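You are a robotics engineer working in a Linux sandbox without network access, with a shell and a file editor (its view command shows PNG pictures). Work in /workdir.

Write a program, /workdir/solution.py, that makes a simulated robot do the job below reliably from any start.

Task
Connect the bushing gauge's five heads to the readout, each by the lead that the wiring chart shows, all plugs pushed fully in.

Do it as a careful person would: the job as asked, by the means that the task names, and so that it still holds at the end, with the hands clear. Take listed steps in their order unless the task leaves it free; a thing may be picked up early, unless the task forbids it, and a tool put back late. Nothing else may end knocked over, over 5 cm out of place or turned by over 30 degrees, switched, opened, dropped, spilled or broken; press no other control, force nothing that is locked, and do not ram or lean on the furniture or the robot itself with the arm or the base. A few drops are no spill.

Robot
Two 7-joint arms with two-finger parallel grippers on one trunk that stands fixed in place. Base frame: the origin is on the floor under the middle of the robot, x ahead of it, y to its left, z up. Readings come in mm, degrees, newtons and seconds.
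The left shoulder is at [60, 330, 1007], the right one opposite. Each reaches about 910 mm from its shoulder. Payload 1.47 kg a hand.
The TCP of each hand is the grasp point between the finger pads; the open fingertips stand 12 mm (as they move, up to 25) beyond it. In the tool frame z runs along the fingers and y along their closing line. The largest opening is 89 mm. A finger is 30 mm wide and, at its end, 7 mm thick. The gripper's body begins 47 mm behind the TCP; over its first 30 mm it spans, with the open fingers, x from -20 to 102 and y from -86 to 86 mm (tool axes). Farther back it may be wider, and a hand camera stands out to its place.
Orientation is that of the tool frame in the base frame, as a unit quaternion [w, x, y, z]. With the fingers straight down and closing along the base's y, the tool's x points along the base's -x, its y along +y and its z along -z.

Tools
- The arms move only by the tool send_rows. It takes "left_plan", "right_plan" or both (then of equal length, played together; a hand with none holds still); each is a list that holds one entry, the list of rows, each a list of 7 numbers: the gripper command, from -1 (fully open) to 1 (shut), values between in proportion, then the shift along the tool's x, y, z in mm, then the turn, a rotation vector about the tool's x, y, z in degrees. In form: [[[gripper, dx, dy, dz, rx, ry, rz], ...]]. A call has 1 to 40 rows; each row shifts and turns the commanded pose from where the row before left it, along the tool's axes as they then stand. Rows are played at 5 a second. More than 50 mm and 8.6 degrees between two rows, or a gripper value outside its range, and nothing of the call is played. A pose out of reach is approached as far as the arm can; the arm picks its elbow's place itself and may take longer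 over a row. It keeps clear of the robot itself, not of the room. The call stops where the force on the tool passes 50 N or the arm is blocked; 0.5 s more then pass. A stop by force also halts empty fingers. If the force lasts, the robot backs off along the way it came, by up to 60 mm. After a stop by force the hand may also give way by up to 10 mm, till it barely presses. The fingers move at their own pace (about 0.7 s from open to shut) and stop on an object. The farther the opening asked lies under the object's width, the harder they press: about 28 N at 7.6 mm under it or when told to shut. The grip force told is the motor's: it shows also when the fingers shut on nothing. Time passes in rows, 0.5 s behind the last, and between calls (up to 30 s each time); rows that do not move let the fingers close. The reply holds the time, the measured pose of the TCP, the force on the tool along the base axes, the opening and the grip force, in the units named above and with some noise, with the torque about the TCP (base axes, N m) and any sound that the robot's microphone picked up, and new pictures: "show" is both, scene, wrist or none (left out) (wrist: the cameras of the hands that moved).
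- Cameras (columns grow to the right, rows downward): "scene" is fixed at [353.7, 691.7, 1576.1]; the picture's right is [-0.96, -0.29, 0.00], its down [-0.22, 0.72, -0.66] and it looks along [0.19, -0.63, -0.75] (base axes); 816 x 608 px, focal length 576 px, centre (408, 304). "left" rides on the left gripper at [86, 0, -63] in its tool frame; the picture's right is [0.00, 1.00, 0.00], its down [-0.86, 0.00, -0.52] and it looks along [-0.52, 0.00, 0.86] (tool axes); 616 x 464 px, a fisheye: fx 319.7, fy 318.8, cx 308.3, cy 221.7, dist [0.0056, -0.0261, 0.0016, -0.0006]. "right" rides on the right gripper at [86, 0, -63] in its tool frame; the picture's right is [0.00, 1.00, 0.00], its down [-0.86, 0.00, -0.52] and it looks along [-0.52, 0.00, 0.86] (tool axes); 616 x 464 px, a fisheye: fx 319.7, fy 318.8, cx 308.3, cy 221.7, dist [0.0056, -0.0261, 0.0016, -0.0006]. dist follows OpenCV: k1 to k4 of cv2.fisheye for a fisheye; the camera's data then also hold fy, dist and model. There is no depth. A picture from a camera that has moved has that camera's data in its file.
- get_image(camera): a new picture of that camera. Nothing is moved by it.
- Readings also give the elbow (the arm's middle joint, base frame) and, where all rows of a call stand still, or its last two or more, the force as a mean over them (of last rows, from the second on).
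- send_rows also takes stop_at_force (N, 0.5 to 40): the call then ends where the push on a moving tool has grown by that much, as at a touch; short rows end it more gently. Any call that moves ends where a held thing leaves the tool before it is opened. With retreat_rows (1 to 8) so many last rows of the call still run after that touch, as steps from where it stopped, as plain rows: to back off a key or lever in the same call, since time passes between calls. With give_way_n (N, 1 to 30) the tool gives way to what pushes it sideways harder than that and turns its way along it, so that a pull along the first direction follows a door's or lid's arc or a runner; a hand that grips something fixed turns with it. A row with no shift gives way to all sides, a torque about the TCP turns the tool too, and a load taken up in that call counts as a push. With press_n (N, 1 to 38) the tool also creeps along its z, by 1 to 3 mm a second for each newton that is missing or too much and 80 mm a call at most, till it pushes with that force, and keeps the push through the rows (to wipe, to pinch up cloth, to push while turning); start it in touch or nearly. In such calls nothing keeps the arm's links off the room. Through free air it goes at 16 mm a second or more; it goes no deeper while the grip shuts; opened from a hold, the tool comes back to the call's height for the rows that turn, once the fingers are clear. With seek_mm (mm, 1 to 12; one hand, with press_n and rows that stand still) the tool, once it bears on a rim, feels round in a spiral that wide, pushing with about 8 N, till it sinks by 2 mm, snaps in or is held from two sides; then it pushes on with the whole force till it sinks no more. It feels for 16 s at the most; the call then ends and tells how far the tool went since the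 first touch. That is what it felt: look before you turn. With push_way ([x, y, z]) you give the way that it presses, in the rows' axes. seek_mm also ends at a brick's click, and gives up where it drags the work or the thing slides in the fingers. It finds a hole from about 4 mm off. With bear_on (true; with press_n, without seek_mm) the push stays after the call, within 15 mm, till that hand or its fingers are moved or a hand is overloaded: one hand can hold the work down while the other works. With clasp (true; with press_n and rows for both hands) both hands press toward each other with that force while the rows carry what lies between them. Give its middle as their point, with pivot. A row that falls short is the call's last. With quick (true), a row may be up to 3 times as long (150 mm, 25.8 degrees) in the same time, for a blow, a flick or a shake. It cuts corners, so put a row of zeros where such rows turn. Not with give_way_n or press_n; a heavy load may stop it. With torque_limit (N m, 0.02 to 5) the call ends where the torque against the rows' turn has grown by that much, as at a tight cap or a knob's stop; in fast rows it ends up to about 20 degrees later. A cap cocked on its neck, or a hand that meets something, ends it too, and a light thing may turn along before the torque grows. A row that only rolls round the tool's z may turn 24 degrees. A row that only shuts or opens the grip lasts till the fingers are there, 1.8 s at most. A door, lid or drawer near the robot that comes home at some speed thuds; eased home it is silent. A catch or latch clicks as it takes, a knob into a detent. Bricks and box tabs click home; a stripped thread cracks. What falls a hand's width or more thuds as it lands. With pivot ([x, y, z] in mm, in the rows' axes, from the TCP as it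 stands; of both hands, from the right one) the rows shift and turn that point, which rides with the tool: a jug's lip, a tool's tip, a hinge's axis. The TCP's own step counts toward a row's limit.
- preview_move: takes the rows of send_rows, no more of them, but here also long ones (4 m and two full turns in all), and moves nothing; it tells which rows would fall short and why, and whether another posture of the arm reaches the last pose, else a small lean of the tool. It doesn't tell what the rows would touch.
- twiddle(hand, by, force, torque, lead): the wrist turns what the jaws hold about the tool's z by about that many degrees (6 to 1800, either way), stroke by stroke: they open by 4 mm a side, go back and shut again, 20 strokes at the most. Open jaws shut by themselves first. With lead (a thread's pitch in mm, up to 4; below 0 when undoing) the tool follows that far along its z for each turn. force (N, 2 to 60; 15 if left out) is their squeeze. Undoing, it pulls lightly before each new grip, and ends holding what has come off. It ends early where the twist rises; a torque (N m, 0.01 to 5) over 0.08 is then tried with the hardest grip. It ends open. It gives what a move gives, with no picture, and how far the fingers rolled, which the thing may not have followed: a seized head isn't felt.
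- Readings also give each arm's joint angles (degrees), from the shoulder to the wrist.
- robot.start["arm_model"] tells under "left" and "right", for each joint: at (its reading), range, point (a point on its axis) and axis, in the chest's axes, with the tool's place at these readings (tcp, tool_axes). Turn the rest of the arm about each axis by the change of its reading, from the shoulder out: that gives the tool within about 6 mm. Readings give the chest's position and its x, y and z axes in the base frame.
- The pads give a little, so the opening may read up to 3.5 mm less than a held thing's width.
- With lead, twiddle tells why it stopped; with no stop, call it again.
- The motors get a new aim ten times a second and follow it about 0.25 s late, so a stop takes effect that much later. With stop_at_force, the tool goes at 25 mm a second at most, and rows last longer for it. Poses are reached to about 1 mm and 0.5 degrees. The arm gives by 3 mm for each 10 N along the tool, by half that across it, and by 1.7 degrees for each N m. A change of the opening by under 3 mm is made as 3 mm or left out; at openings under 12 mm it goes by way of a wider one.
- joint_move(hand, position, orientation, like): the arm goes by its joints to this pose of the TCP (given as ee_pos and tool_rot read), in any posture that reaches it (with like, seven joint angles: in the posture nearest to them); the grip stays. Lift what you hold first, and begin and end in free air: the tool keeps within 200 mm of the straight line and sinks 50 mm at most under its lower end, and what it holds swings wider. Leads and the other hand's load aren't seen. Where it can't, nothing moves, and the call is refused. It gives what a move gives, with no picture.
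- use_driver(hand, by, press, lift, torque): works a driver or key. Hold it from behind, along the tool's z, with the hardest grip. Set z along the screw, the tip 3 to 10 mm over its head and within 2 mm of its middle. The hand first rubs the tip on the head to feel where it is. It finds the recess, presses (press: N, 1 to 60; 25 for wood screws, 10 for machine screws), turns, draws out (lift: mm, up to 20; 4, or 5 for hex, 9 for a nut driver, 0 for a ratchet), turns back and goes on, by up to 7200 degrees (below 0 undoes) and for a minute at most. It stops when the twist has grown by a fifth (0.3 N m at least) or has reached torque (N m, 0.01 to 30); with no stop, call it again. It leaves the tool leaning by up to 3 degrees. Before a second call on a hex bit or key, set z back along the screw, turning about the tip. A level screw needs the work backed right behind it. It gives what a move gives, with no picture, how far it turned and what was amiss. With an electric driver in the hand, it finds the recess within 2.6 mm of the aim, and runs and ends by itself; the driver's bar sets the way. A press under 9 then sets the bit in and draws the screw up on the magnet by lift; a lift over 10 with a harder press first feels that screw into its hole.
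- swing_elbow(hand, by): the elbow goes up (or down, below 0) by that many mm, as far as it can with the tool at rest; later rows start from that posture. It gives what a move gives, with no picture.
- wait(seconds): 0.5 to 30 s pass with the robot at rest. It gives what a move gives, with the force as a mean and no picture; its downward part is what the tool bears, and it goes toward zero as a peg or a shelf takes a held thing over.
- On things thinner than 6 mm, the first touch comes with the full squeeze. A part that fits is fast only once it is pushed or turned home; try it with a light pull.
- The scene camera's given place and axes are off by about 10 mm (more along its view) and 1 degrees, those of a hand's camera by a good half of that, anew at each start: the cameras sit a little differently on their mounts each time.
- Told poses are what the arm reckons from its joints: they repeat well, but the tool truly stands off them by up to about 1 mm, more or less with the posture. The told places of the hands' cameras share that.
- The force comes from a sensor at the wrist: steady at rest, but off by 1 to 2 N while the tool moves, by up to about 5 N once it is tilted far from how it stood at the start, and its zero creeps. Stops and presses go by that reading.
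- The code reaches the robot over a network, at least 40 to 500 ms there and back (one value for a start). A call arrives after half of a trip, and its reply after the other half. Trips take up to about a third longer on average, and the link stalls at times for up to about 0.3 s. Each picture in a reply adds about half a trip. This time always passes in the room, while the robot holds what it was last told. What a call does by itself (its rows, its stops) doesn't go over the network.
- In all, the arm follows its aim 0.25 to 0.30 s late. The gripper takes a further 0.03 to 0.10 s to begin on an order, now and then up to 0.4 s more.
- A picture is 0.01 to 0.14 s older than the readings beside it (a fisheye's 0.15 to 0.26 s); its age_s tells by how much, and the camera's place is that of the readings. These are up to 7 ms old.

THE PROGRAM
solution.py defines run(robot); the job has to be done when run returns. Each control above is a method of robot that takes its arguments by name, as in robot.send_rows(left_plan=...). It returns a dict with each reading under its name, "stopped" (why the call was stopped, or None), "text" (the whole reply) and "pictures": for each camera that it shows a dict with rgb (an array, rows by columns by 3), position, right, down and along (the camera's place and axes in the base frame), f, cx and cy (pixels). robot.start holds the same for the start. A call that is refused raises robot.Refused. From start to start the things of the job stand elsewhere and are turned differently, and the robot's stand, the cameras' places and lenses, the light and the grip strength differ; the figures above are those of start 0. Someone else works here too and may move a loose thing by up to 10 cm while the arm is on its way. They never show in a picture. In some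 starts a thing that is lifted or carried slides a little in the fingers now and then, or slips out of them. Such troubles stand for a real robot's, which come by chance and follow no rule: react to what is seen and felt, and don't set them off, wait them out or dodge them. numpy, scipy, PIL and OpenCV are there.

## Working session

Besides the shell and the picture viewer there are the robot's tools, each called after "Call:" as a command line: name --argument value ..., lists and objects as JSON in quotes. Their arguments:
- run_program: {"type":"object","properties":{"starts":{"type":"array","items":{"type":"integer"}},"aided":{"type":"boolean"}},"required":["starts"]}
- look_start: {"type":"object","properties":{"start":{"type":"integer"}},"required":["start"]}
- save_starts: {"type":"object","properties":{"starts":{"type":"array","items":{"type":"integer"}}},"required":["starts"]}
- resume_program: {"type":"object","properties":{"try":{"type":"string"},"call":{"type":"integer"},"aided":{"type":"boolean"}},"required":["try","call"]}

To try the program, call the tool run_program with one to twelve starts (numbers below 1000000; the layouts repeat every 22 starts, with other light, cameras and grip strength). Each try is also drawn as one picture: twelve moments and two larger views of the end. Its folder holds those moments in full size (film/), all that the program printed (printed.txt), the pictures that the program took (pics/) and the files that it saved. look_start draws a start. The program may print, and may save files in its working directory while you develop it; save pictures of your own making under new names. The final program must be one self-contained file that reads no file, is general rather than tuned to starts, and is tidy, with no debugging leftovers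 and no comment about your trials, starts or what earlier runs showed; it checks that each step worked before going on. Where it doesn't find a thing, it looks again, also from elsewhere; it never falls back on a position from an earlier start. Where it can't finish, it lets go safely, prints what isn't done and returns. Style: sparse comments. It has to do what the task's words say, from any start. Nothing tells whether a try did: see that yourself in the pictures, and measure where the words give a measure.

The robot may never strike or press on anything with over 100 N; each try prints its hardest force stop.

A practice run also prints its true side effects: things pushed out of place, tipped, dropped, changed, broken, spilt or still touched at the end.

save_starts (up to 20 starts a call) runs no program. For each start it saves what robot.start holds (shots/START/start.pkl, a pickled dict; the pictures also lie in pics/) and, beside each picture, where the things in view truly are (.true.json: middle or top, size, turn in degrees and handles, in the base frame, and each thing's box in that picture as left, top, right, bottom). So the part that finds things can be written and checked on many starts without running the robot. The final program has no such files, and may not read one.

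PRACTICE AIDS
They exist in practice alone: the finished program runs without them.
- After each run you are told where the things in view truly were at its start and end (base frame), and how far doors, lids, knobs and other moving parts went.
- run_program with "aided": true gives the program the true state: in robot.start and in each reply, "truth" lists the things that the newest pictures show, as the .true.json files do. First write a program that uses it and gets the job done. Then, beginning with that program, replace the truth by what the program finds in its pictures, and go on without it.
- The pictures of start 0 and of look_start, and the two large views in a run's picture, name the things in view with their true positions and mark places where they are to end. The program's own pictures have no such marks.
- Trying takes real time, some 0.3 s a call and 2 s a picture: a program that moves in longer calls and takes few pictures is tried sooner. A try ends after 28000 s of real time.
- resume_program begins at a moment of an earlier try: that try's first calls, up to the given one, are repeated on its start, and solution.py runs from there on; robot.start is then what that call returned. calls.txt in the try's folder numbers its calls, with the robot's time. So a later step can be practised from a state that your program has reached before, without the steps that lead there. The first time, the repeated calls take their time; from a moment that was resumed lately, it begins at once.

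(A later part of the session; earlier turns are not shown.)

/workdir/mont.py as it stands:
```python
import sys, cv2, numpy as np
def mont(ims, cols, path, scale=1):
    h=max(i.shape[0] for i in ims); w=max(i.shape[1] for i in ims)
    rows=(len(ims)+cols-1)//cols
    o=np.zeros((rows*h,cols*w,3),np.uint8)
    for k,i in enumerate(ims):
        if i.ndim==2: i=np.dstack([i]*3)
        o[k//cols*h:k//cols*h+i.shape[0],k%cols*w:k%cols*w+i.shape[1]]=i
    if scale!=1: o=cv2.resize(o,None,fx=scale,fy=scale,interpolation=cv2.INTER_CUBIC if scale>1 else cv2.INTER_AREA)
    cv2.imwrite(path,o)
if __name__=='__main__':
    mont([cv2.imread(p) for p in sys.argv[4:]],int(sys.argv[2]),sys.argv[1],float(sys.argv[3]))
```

View /workdir/v/a.png

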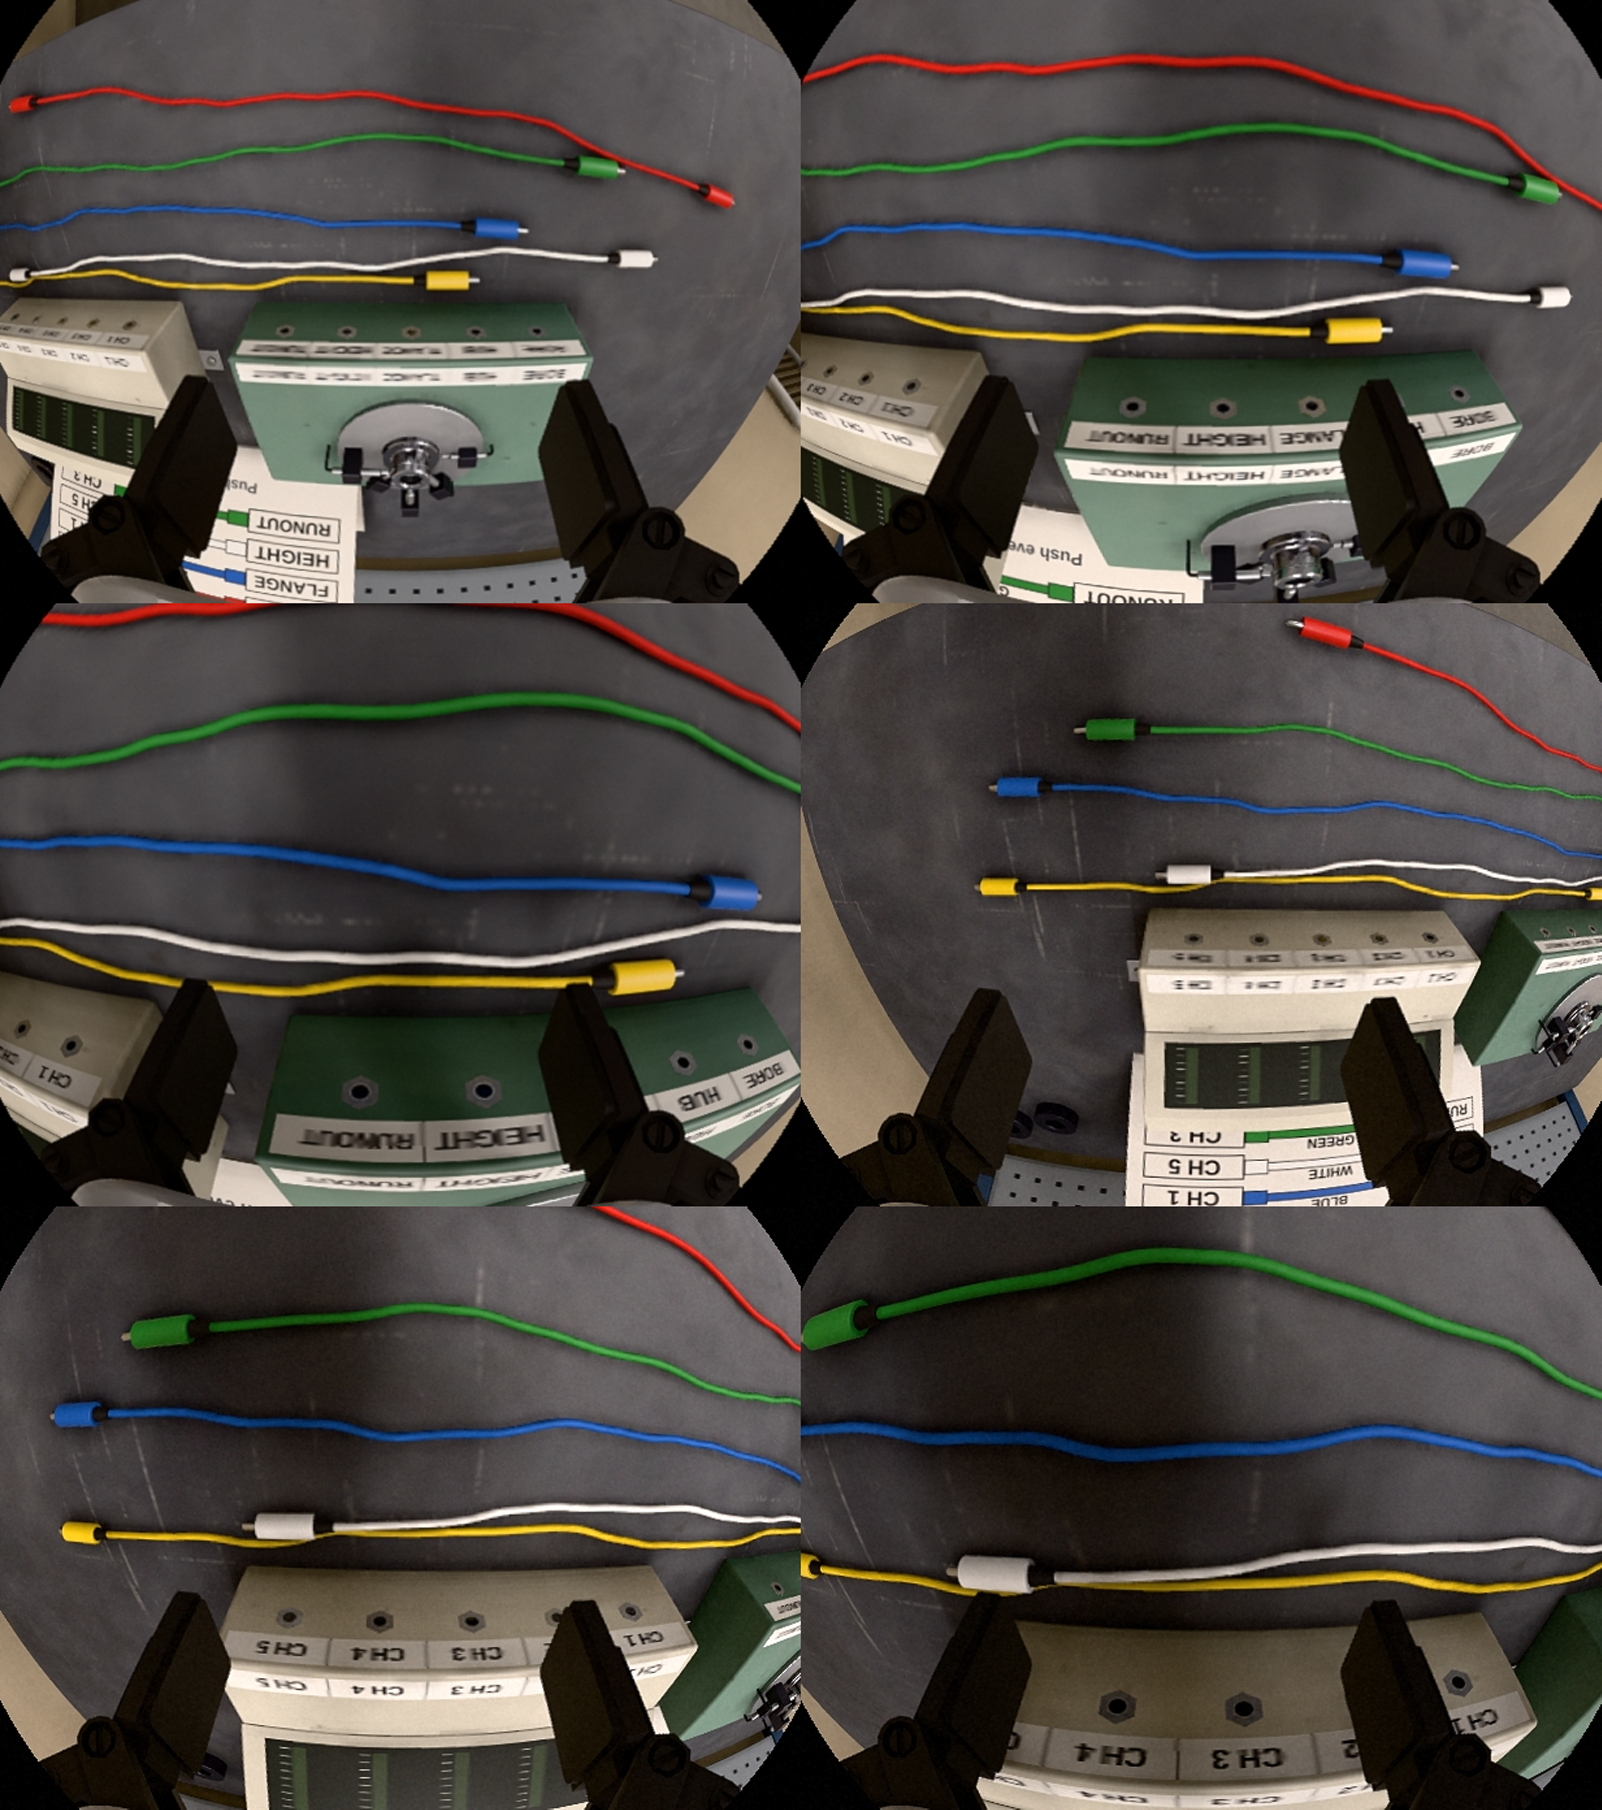

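View /workdir/v/b.png

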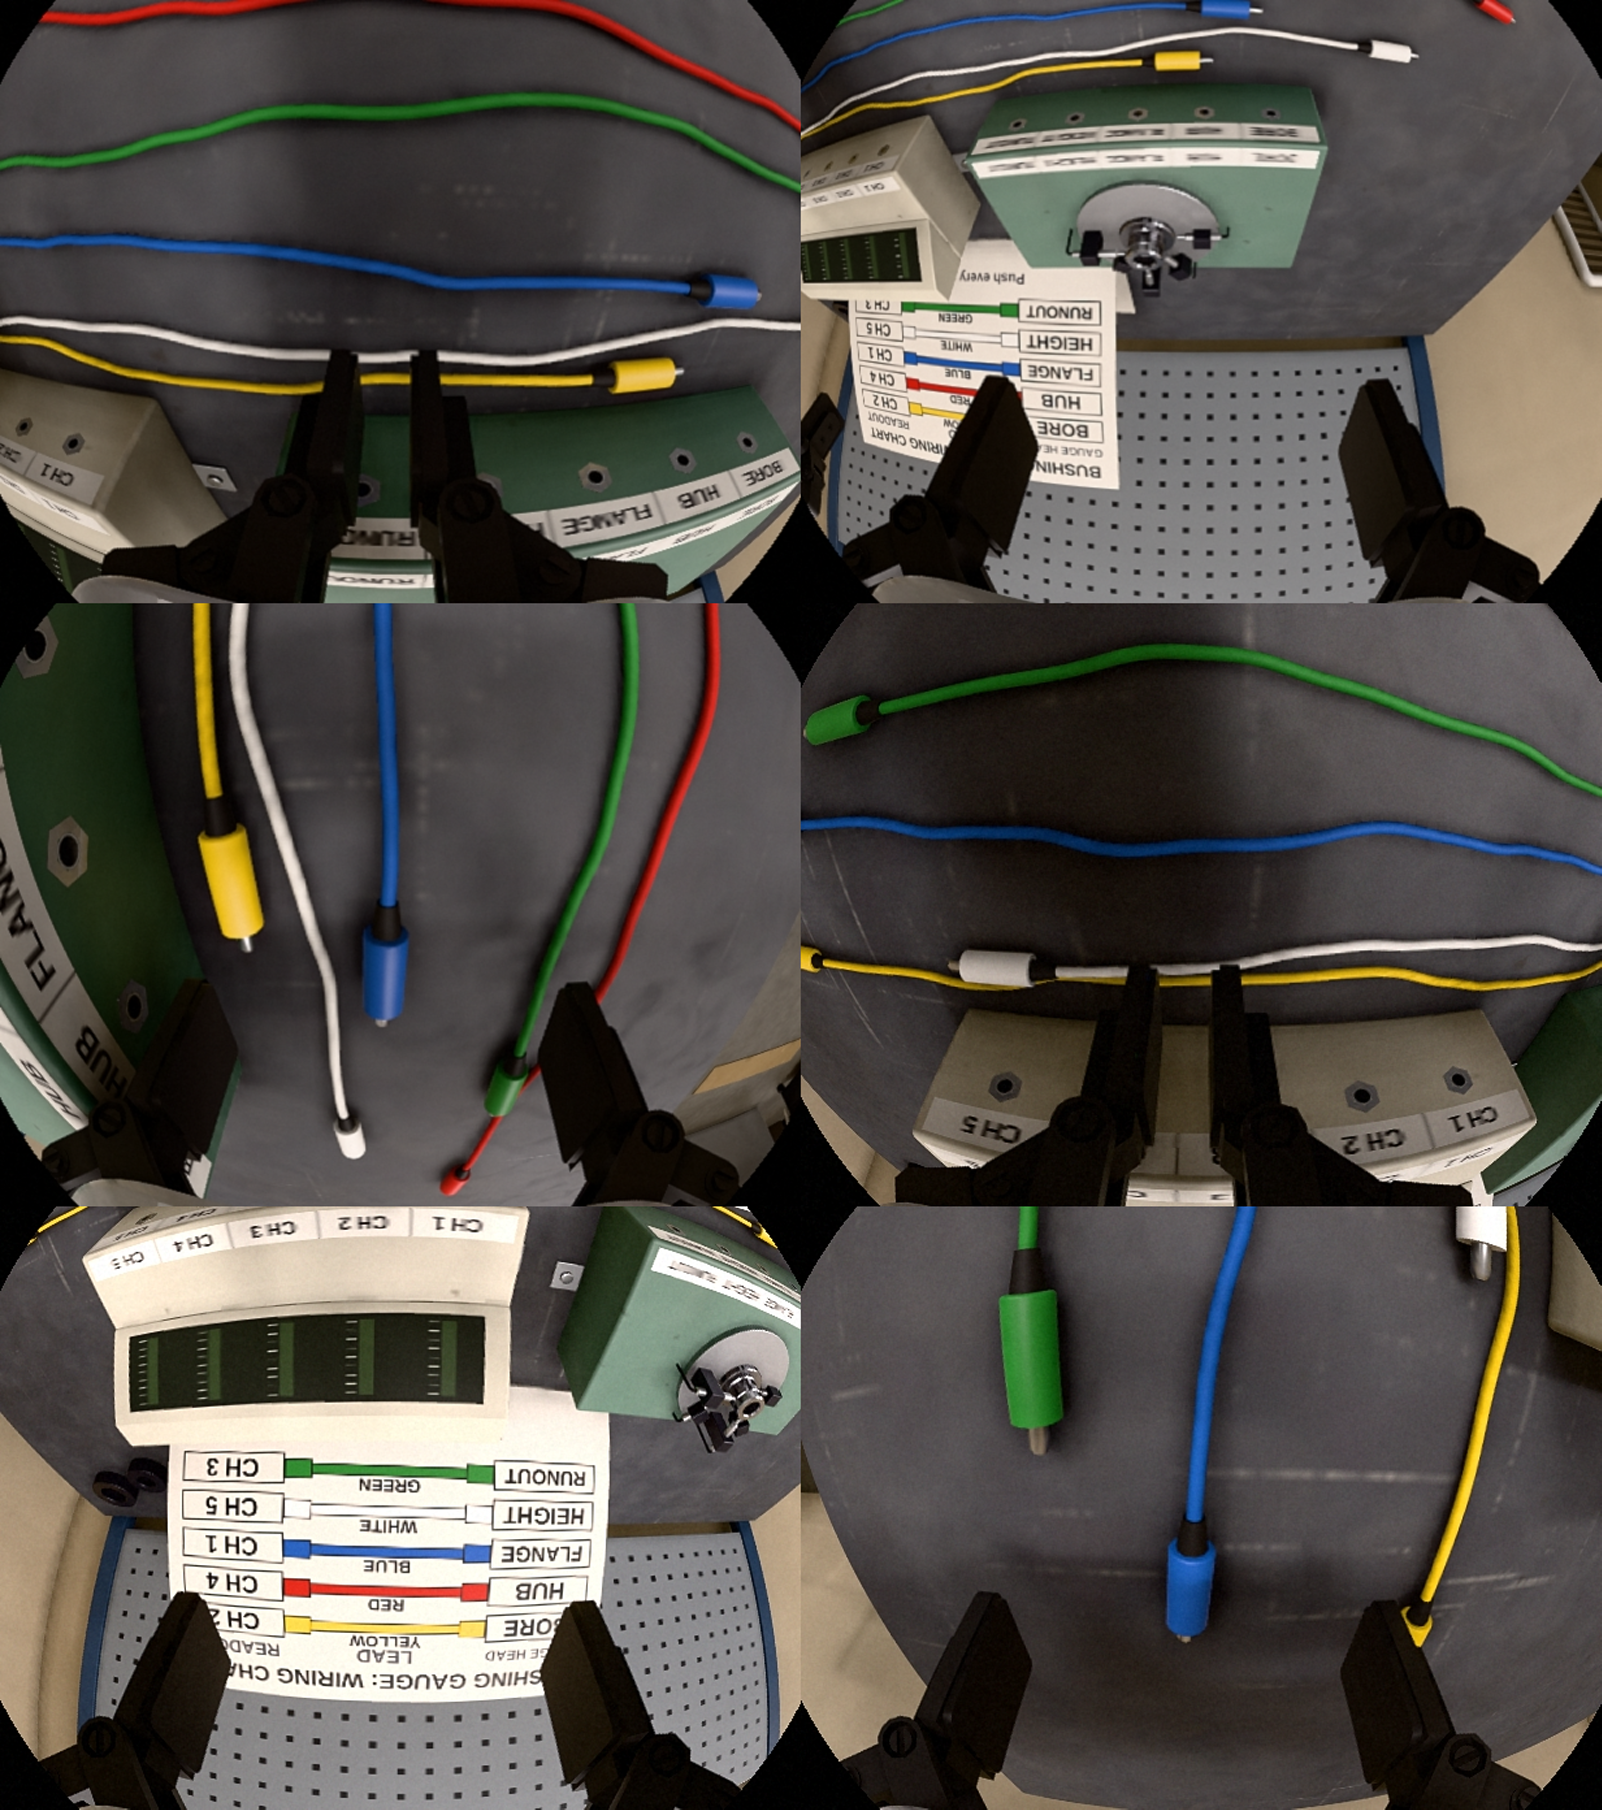

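```bash
cd /workdir; python3 mont.py v/a.png 4 0.6 shots/{9,10,11,12,13,14,15,16,17,18,19,20,21}/pics/000_scene.png
cat > geo.py <<'E'
import json, cv2, numpy as np
def load(path):
    c=json.load(open(path.replace('.png','.json')))
    c={k:(np.array(v) if isinstance(v,list) else v) for k,v in c.items()}
    c['rgb']=cv2.imread(path)[:,:,::-1].copy()
    return c
def project(c,P):
    d=np.asarray(P,float)-c['position']
    x,y,z=d@c['right'],d@c['down'],d@c['along']
    if 'dist' not in c: return np.stack([c['cx']+c['f']*x/z,c['cy']+c['f']*y/z],-1)
    r=np.hypot(x,y)+1e-9; t=np.arctan2(r,z); k=c['dist']
    s=t*(1+k[0]*t**2+k[1]*t**4+k[2]*t**6+k[3]*t**8)/r
    return np.stack([c['cx']+c['f']*x*s,c['cy']+c['fy']*y*s],-1)
def ray(c,uv):
    uv=np.asarray(uv,float)
    x=(uv[...,0]-c['cx'])/c['f'];y=(uv[...,1]-c['cy'])/c.get('fy',c['f'])
    if 'dist' in c:
        r=np.hypot(x,y)+1e-9;t=r.copy();k=c['dist']
        for _ in range(12): t=r/(1+k[0]*t**2+k[1]*t**4+k[2]*t**6+k[3]*t**8)
        x,y,z=x/r*np.sin(t),y/r*np.sin(t),np.cos(t)
    else: z=np.ones_like(x)
    d=x[...,None]*c['right']+y[...,None]*c['down']+z[...,None]*c['along']
    return d/np.linalg.norm(d,axis=-1,keepdims=True)
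def tri(obs):
    A=np.zeros((3,3));b=np.zeros(3)
    for c,uv in obs:
        d=ray(c,uv);M=np.eye(3)-np.outer(d,d);A+=M;b+=M@c['position']
    P=np.linalg.solve(A,b)
    return P,[np.round(project(c,P)-uv,1) for c,uv in obs]
def plane(c,o,u,v,w,h,s):
    g=np.asarray(o,float)+(np.arange(int(w*s))/s)[None,:,None]*np.asarray(u,float)+(np.arange(int(h*s))/s)[:,None,None]*np.asarray(v,float)
    m=project(c,g).astype(np.float32)
    return cv2.remap(c['rgb'],m[...,0],m[...,1],cv2.INTER_CUBIC)
E
python3 - <<'E'
from geo import *
from mont import mont
L=lambda n: load(f'runs/003_start0/pics/{n}.png')
l1,l2,l3,l5=L('001_left'),L('002_left'),L('003_left'),L('005_left')
r1,r2,r3=L('001_right'),L('002_right'),L('003_right')
f=lambda x,y,i,j:((x-801*i)/1.3,(y-603.2*j)/1.3)
print(tri([(l1,f(285,331,0,0)),(l2,f(1132,407,1,0)),(l3,f(360,1091,0,1))]))
print(tri([(l1,f(346,331,0,0)),(l2,f(1223,408,1,0)),(l3,f(484,1092,0,1))]))
print(tri([(l1,f(537,331,0,0)),(l2,f(1459,393,1,0)),(l3,f(747,1044,0,1))]))
print(tri([(r1,f(1259,939,1,1)),(r2,f(380,1621,0,2)),(r3,f(1117,1706,1,2))]))
print(tri([(r1,f(1322,940,1,1)),(r2,f(472,1622,0,2)),(r3,f(1243,1709,1,2))]))
print(tri([(r1,f(1430,937,1,1)),(r2,f(630,1612,0,2)),(r3,f(1459,1682,1,2))]))
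E
```

```text
(array([688.89819058, 115.23832995, 781.8021037 ]), [array([-1. ,  0.4]), array([ 1. , -0.2]), array([ 0.6, -0.5])])
(array([686.23530482, 160.42522878, 784.39159883]), [array([-0.8,  0.5]), array([0.4, 0. ]), array([ 0.9, -1.1])])
(array([687.74811895, 296.54531747, 783.45644739]), [array([-0.3,  0.3]), array([0.3, 0.1]), array([ 0.1, -0.7])])
(array([ 688.77632382, -161.10510596,  787.46987205]), [array([0.4, 0.1]), array([-0.4,  0.2]), array([-0.2, -0.5])])
(array([ 690.44955455, -115.66006678,  787.25074649]), [array([ 0.2, -0. ]), array([-0.3,  0.2]), array([-0. , -0.3])])
(array([689.64450198, -26.17456754, 788.70045126]), [array([ 0.7, -0.1]), array([ 0.2, -0.3]), array([-1.5,  0.6])])
```

View /workdir/v/a.png

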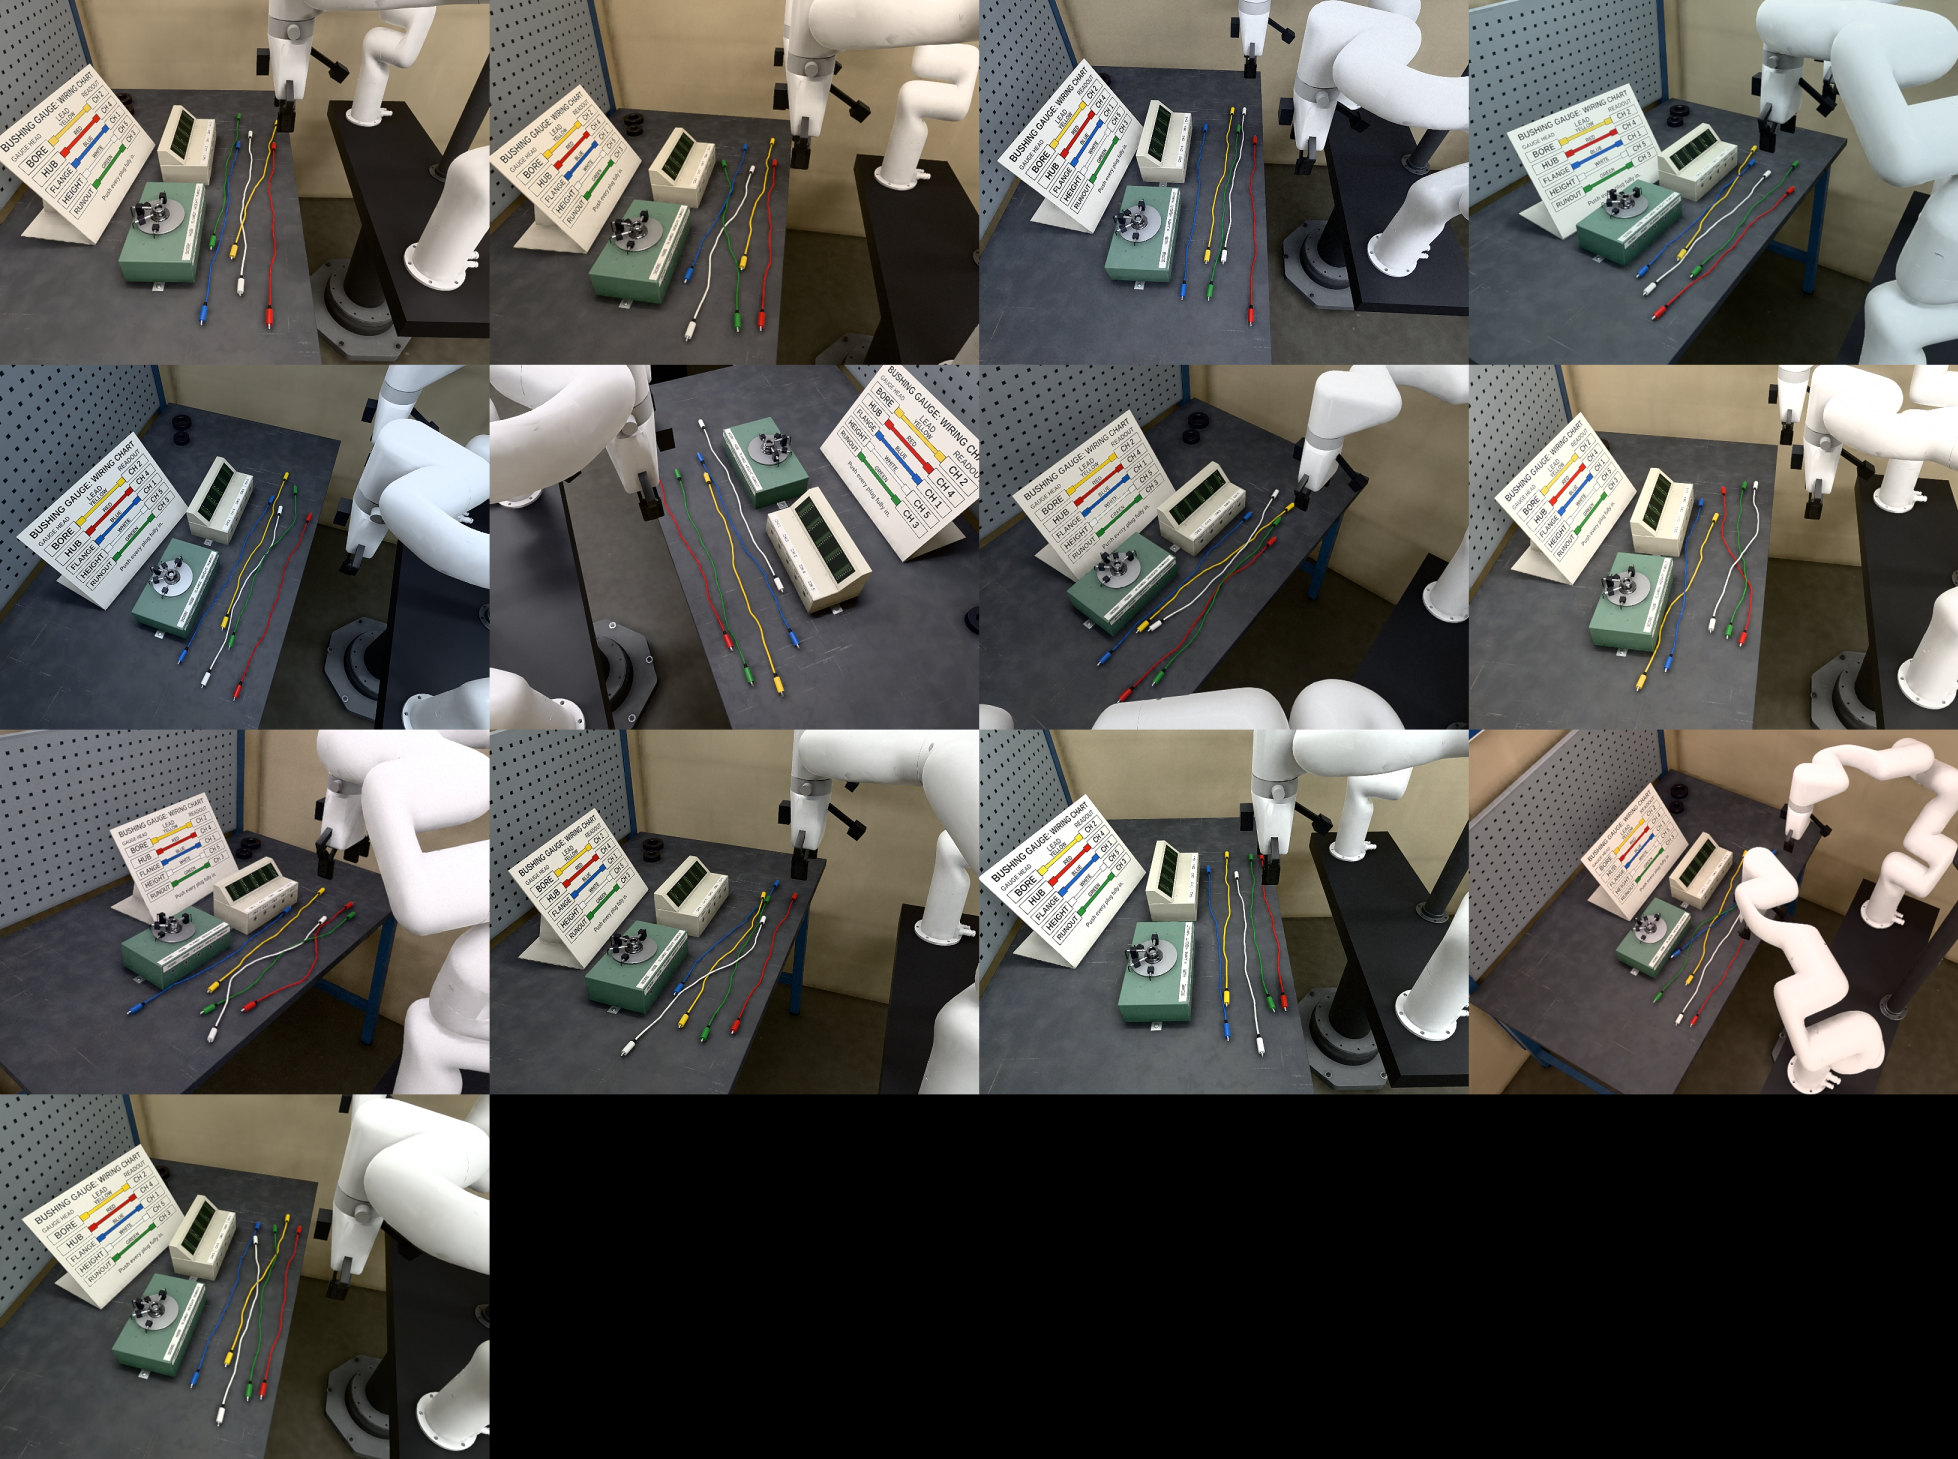

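```bash
cd /workdir; cat > xlib.py <<'E'
import numpy as np
from scipy.spatial.transform import Rotation as Rot
DOWN=np.array([[-1.,0,0],[0,1,0],[0,0,-1]])
def rot(q): return Rot.from_quat([q[1],q[2],q[3],q[0]]).as_matrix()
def O(yaw=0,pitch=0,roll=0): return Rot.from_euler('ZYX',[yaw,-pitch,roll],degrees=True).as_matrix()@DOWN
def G(w): return float(np.clip(1-2*w/89,-1,1))
def rows(p0,R0,p1,R1,g,n):
    out=[];rv=Rot.from_matrix(R0.T@R1).as_rotvec()/n;R=R0
    for i in range(n):
        out.append([g,*(R.T@(p1-p0)/n),*np.degrees(rv)]);R=R@Rot.from_rotvec(rv).as_matrix()
    return [[float(v) for v in r] for r in out]
class X:
    def __init__(s,robot):
        s.r=robot;s.st=dict(robot.start);s.g={h:(-1 if s.st[h+'_opening']>80 else 1) for h in('left','right')};s.n=0
    def pose(s,h): return np.array(s.st[h+'_ee_pos']),rot(s.st[h+'_tool_rot'])
    def log(s,h,r,tag=''):
        s.st.update(r);s.n+=1
        R=s.pose(h)[1]
        print(s.n,tag,h[0],'t',r['t'],s.st[h+'_ee_pos'],np.round(Rot.from_matrix(R@DOWN).as_euler('ZYX',degrees=True),1),'F',s.st[h+'_force'],r.get(h+'_mean force'),'w',s.st[h+'_opening'],s.st[h+'_finger_force'],r['stopped'] or '', [l for l in r['text'].split('\n') if not l.startswith(('t:','left','right','chest'))])
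    def go(s,h,p=None,R=None,g=None,step=40,still=1,show=None,d=None,**k):
        p0,R0=s.pose(h)
        p=p0 if p is None else np.array(p,float);R=R0 if R is None else R
        if d is not None: p=p+d
        if g is not None: s.g[h]=g
        n=max(int(np.linalg.norm(p-p0)/step)+1,int(np.degrees(Rot.from_matrix(R0.T@R).magnitude())/8)+1)
        if show: k['show']=show
        r=s.r.send_rows(**{h+'_plan':[rows(p0,R0,p,R,s.g[h],n)+[[s.g[h],0,0,0,0,0,0]]*still]},**k)
        s.log(h,r,str(np.round(p,1)));return r
    def hold(s,h,n=1,g=None,show=None,**k):
        if g is not None: s.g[h]=g
        if show: k['show']=show
        r=s.r.send_rows(**{h+'_plan':[[[s.g[h],0,0,0,0,0,0]]*n]},**k);s.log(h,r,'hold');return r
E
cat > solution.py <<'E'
import sys; sys.path.insert(0,'/workdir')
from xlib import *
def run(robot):
    x=X(robot)
    x.go('left',[620,268,850],O(90),G(24))
    x.hold('left',3)
    x.go('left',[624.6,263,780],O(87))
    x.go('left',[624.6,263,755],step=2,stop_at_force=4,show='wrist')
    x.hold('left',2)
    x.go('left',d=[0,0,1.5])
    x.hold('left',1,g=1,show='wrist')
    x.go('left',d=[0,0,60],show='wrist')
    x.go('left',[620,210,830],O(0),show='both')
    x.go('right',[610,-20,860],O(90,25))
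    robot.get_image(camera='right')
    x.go('right',[610,80,830],O(90,20),show='wrist')
    x.go('left',[650,210,804],O(0),show='wrist')
    robot.get_image(camera='right')
E
```

```text
(no output)
```

Call:
run_program --starts '[0]'

```text
start 0: the program ran to its end; ended at 22 s after 14 calls; force stops 0; side effects: gw blue lead a is still touched; picture: runs/004_start0/film.png
truly, at the start (base frame, mm): yellow lead middle [668.0, -58.0, 743.0]; yellow plug middle [667.0, 236.0, 746.0], turned 178.0 degrees; yellow plug middle [670.0, -353.0, 746.0], turned 5.0 degrees; red lead middle [537.0, 167.0, 743.0]; red plug middle [586.0, 458.0, 746.0], turned 139.0 degrees; red plug middle [488.0, -123.0, 746.0], turned -8.0 degrees; blue lead middle [609.0, -26.0, 743.0]; blue plug middle [625.0, 268.0, 746.0], turned -3.0 degrees; blue plug middle [590.0, -320.0, 746.0], turned 176.0 degrees; white lead middle [651.0, 91.0, 743.0]; white plug middle [647.0, 386.0, 746.0], turned -179.0 degrees; white plug middle [658.0, -204.0, 746.0], turned 2.0 degrees; green lead middle [565.0, 42.0, 743.0]; green plug middle [576.0, 336.0, 746.0], turned 177.0 degrees; green plug middle [554.0, -253.0, 746.0], turned -2.0 degrees
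truly, at the end (base frame, mm): yellow lead middle [668.0, -58.0, 743.0]; yellow plug middle [667.0, 236.0, 747.0], turned 173.0 degrees; red lead middle [537.0, 167.0, 743.0]; red plug middle [586.0, 458.0, 746.0], turned 139.0 degrees; red plug middle [488.0, -123.0, 746.0], turned -8.0 degrees; blue lead middle [579.0, -20.0, 750.0]; blue plug middle [655.0, 211.0, 781.0], turned -89.0 degrees; white lead middle [651.0, 91.0, 743.0]; white plug middle [646.0, 386.0, 747.0], turned 176.0 degrees; white plug middle [657.0, -204.0, 747.0], turned 10.0 degrees; green lead middle [565.0, 42.0, 743.0]; green plug middle [576.0, 336.0, 746.0], turned 177.0 degrees; master bushing middle [778.0, 210.0, 831.0], turned -90.0 degrees; wiring chart middle [977.0, -57.0, 873.0], turned -92.0 degrees
1 [620. 268. 850.] l t 3.3 [620.1, 267.9, 850.4] [90.1  0.  -0.2] F [-0.1, 0.2, 0.0] None w 23.6 0.1  []
2 hold l t 4.5 [619.9, 268.1, 850.1] [90.   0.  -0.2] F [-0.1, 0.2, 0.0] [-0.08, 0.09, -0.05] w 23.6 0.2  []
3 [624.6 263.  780. ] l t 5.8 [624.8, 263.2, 780.1] [87.  -0.1  0.1] F [0.2, -0.1, 0.3] None w 23.6 0.0  []
4 [624.6 263.  755. ] l t 8.1 [625.0, 262.9, 768.4] [87.  -0.1  0.1] F [0.0, -0.3, 0.9] None w 23.6 0.0 stopped in row 8 (left hand): the force on the tool changed by as much as was asked; the commanded pose now lies on the row's line, as far along as the tool got ["stopped in row 8 (left hand): the force on the tool changed by as much as was asked; the commanded pose now lies on the row's line, as far along as the tool got"]
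5 hold l t 9.3 [625.1, 262.8, 768.5] [87.  -0.1  0.1] F [-0.2, -0.2, 0.8] [-0.26, 0.02, 0.7] w 23.6 0.1  []
6 [625.1 262.8 770. ] l t 10.4 [625.0, 263.0, 769.6] [87.  -0.1  0.1] F [0.1, 0.0, -0.1] None w 23.6 0.1  []
7 hold l t 11.4 [625.1, 262.9, 769.5] [87.  -0.1  0.1] F [-0.2, 0.3, -0.1] [-0.03, 0.03, -0.04] w 12.8 27.8  []
8 [625.1 262.9 829.5] l t 12.8 [625.1, 263.3, 829.4] [87.  -0.1  0.1] F [0.1, 0.0, -0.4] None w 12.8 28.0  []
9 [620. 210. 830.] l t 15.9 [619.5, 210.3, 830.6] [ 0.3 -0.1  0.1] F [0.1, 0.1, -0.2] None w 12.8 27.9  []
10 [610. -20. 860.] r t 18.9 [545.2, -50.9, 928.0] [ 65.  -19.    4.4] F [-0.8, 0.1, -0.3] None w 88.8 0.0  []
11 [610.  80. 830.] r t 19.9 [546.2, -48.9, 926.3] [ 65.5 -18.9   4.3] F [-0.7, 0.2, -0.7] None w 88.8 0.2  []
12 [650. 210. 804.] l t 21.3 [650.0, 210.5, 804.5] [ 0.3 -0.3  0.1] F [-0.3, 0.0, -0.1] None w 12.8 28.3  []
```

```bash
cd /workdir; cd runs/004_start0/pics; ls *.png; python3 /workdir/mont.py /workdir/v/a.png 3 1 $(ls *.png | grep -v ^000)
```

```text
000_left.png
000_right.png
000_scene.png
005_left.png
008_left.png
010_left.png
011_left.png
011_scene.png
013_right.png
014_right.png
015_left.png
017_right.png
```

View /workdir/v/a.png

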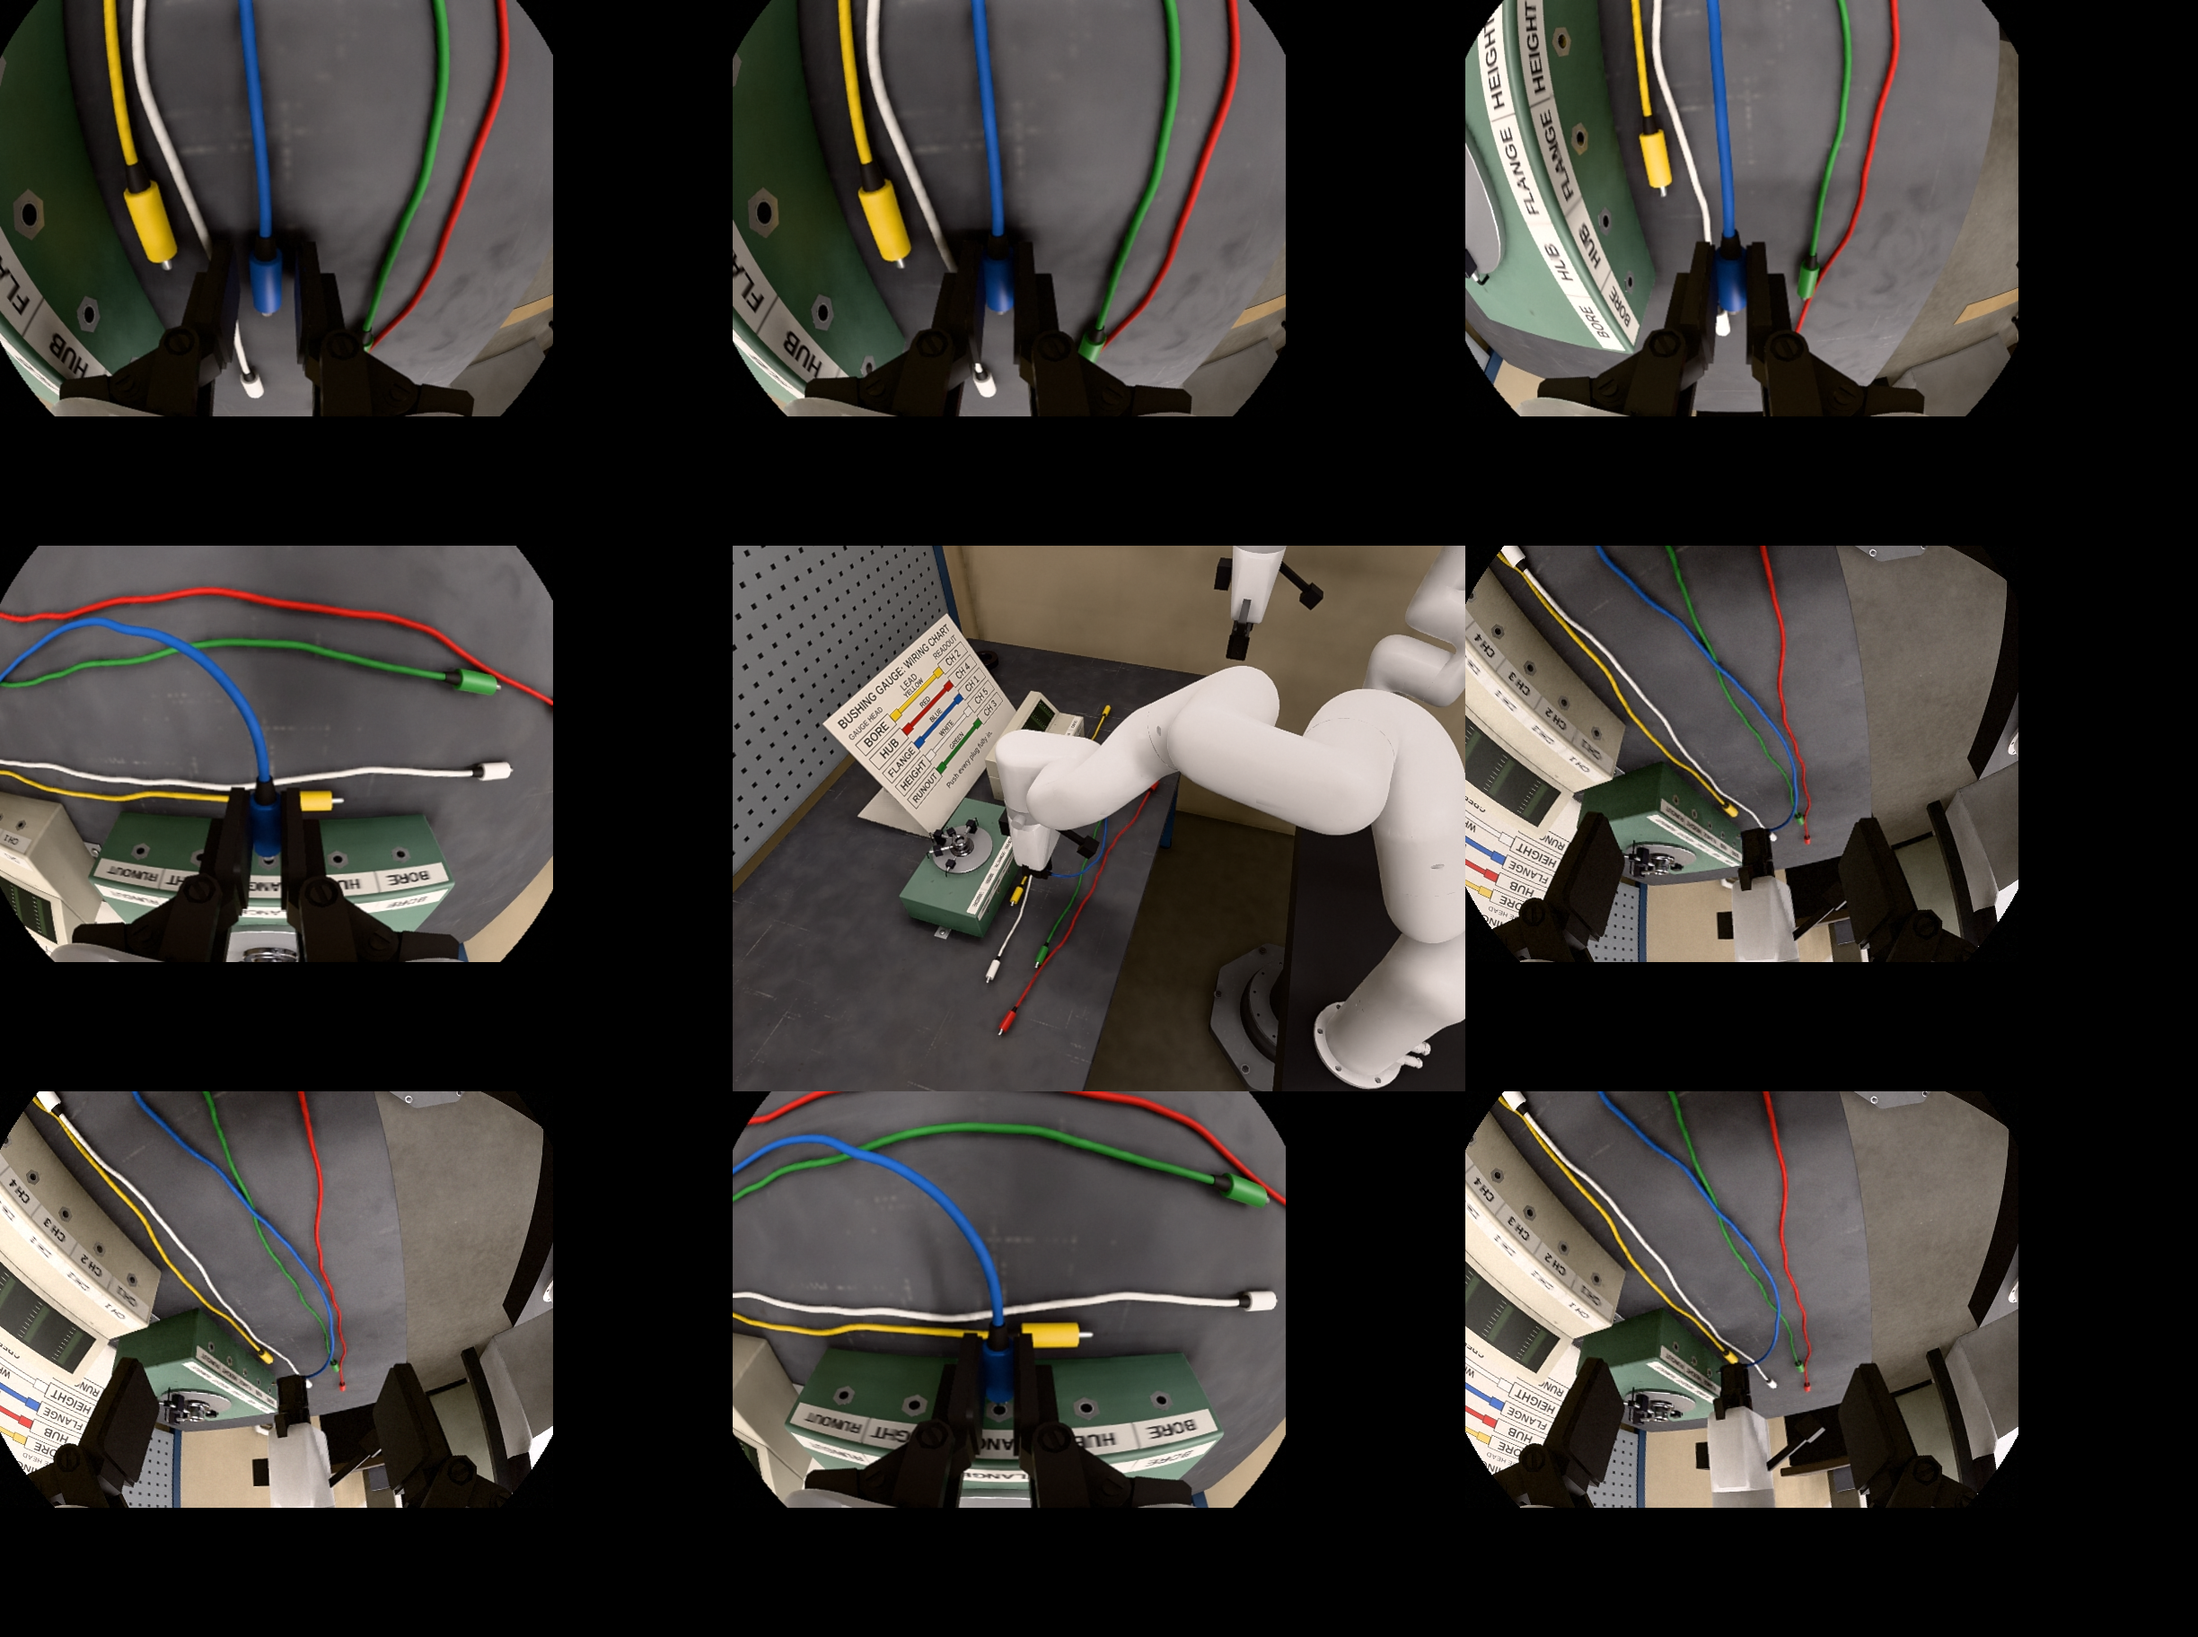

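```bash
cd /workdir; python3 - <<'E'
from geo import *
from mont import mont
L=lambda n: load(f'runs/003_start0/pics/{n}.png')
a=plane(L('008_right'),[530,-220,746.5],[0,-1,0],[1,0,0],140,80,6)
b=plane(L('001_left'),[590,340,746.5],[0,-1,0],[1,0,0],140,100,6)
c=plane(L('003_right'),[689,-90,815],[0,-1,0],[0,0,-1],140,80,6)
d=plane(L('003_left'),[689,220,815],[0,-1,0],[0,0,-1],140,80,6)
ims=[]
for i in (a,b,c,d):
    i=i[:,:,::-1].copy()
    for k in range(0,140,10): cv2.line(i,(k*6,0),(k*6,10),(0,255,255));cv2.line(i,(0,k*6),(10,k*6),(0,255,255))
    ims.append(i)
mont(ims,2,'v/a.png')
E
cat > solution.py <<'E'
import sys; sys.path.insert(0,'/workdir')
from xlib import *
def run(robot):
    x=X(robot)
    x.go('left',[620,268,850],O(90),G(20))
    x.go('left',[624.1,260,780],O(87))
    x.go('left',[624.1,260,755],step=2,stop_at_force=6,show='wrist')
    x.hold('left',2)
    x.go('left',d=[0,0,.5])
    x.hold('left',1,g=1,show='wrist')
    z=x.pose('left')[0][2]
    x.go('left',d=[0,0,60])
    x.go('left',[620,210,830],O(0))
    x.go('left',[648,210,z+38.5],O(0),show='wrist')
    for i in range(16):
        x.go('left',[650+i*1.5,210,z+38.5],O(0),still=2,show='wrist' if i%4==3 else None)
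        if abs(x.st['left_force'][0])>30: break
    x.hold('left',3,show='wrist')
    x.hold('left',1,g=G(24),show='wrist')
    x.go('left',d=[0,0,30],show='wrist')
E
```

```text
(no output)
```

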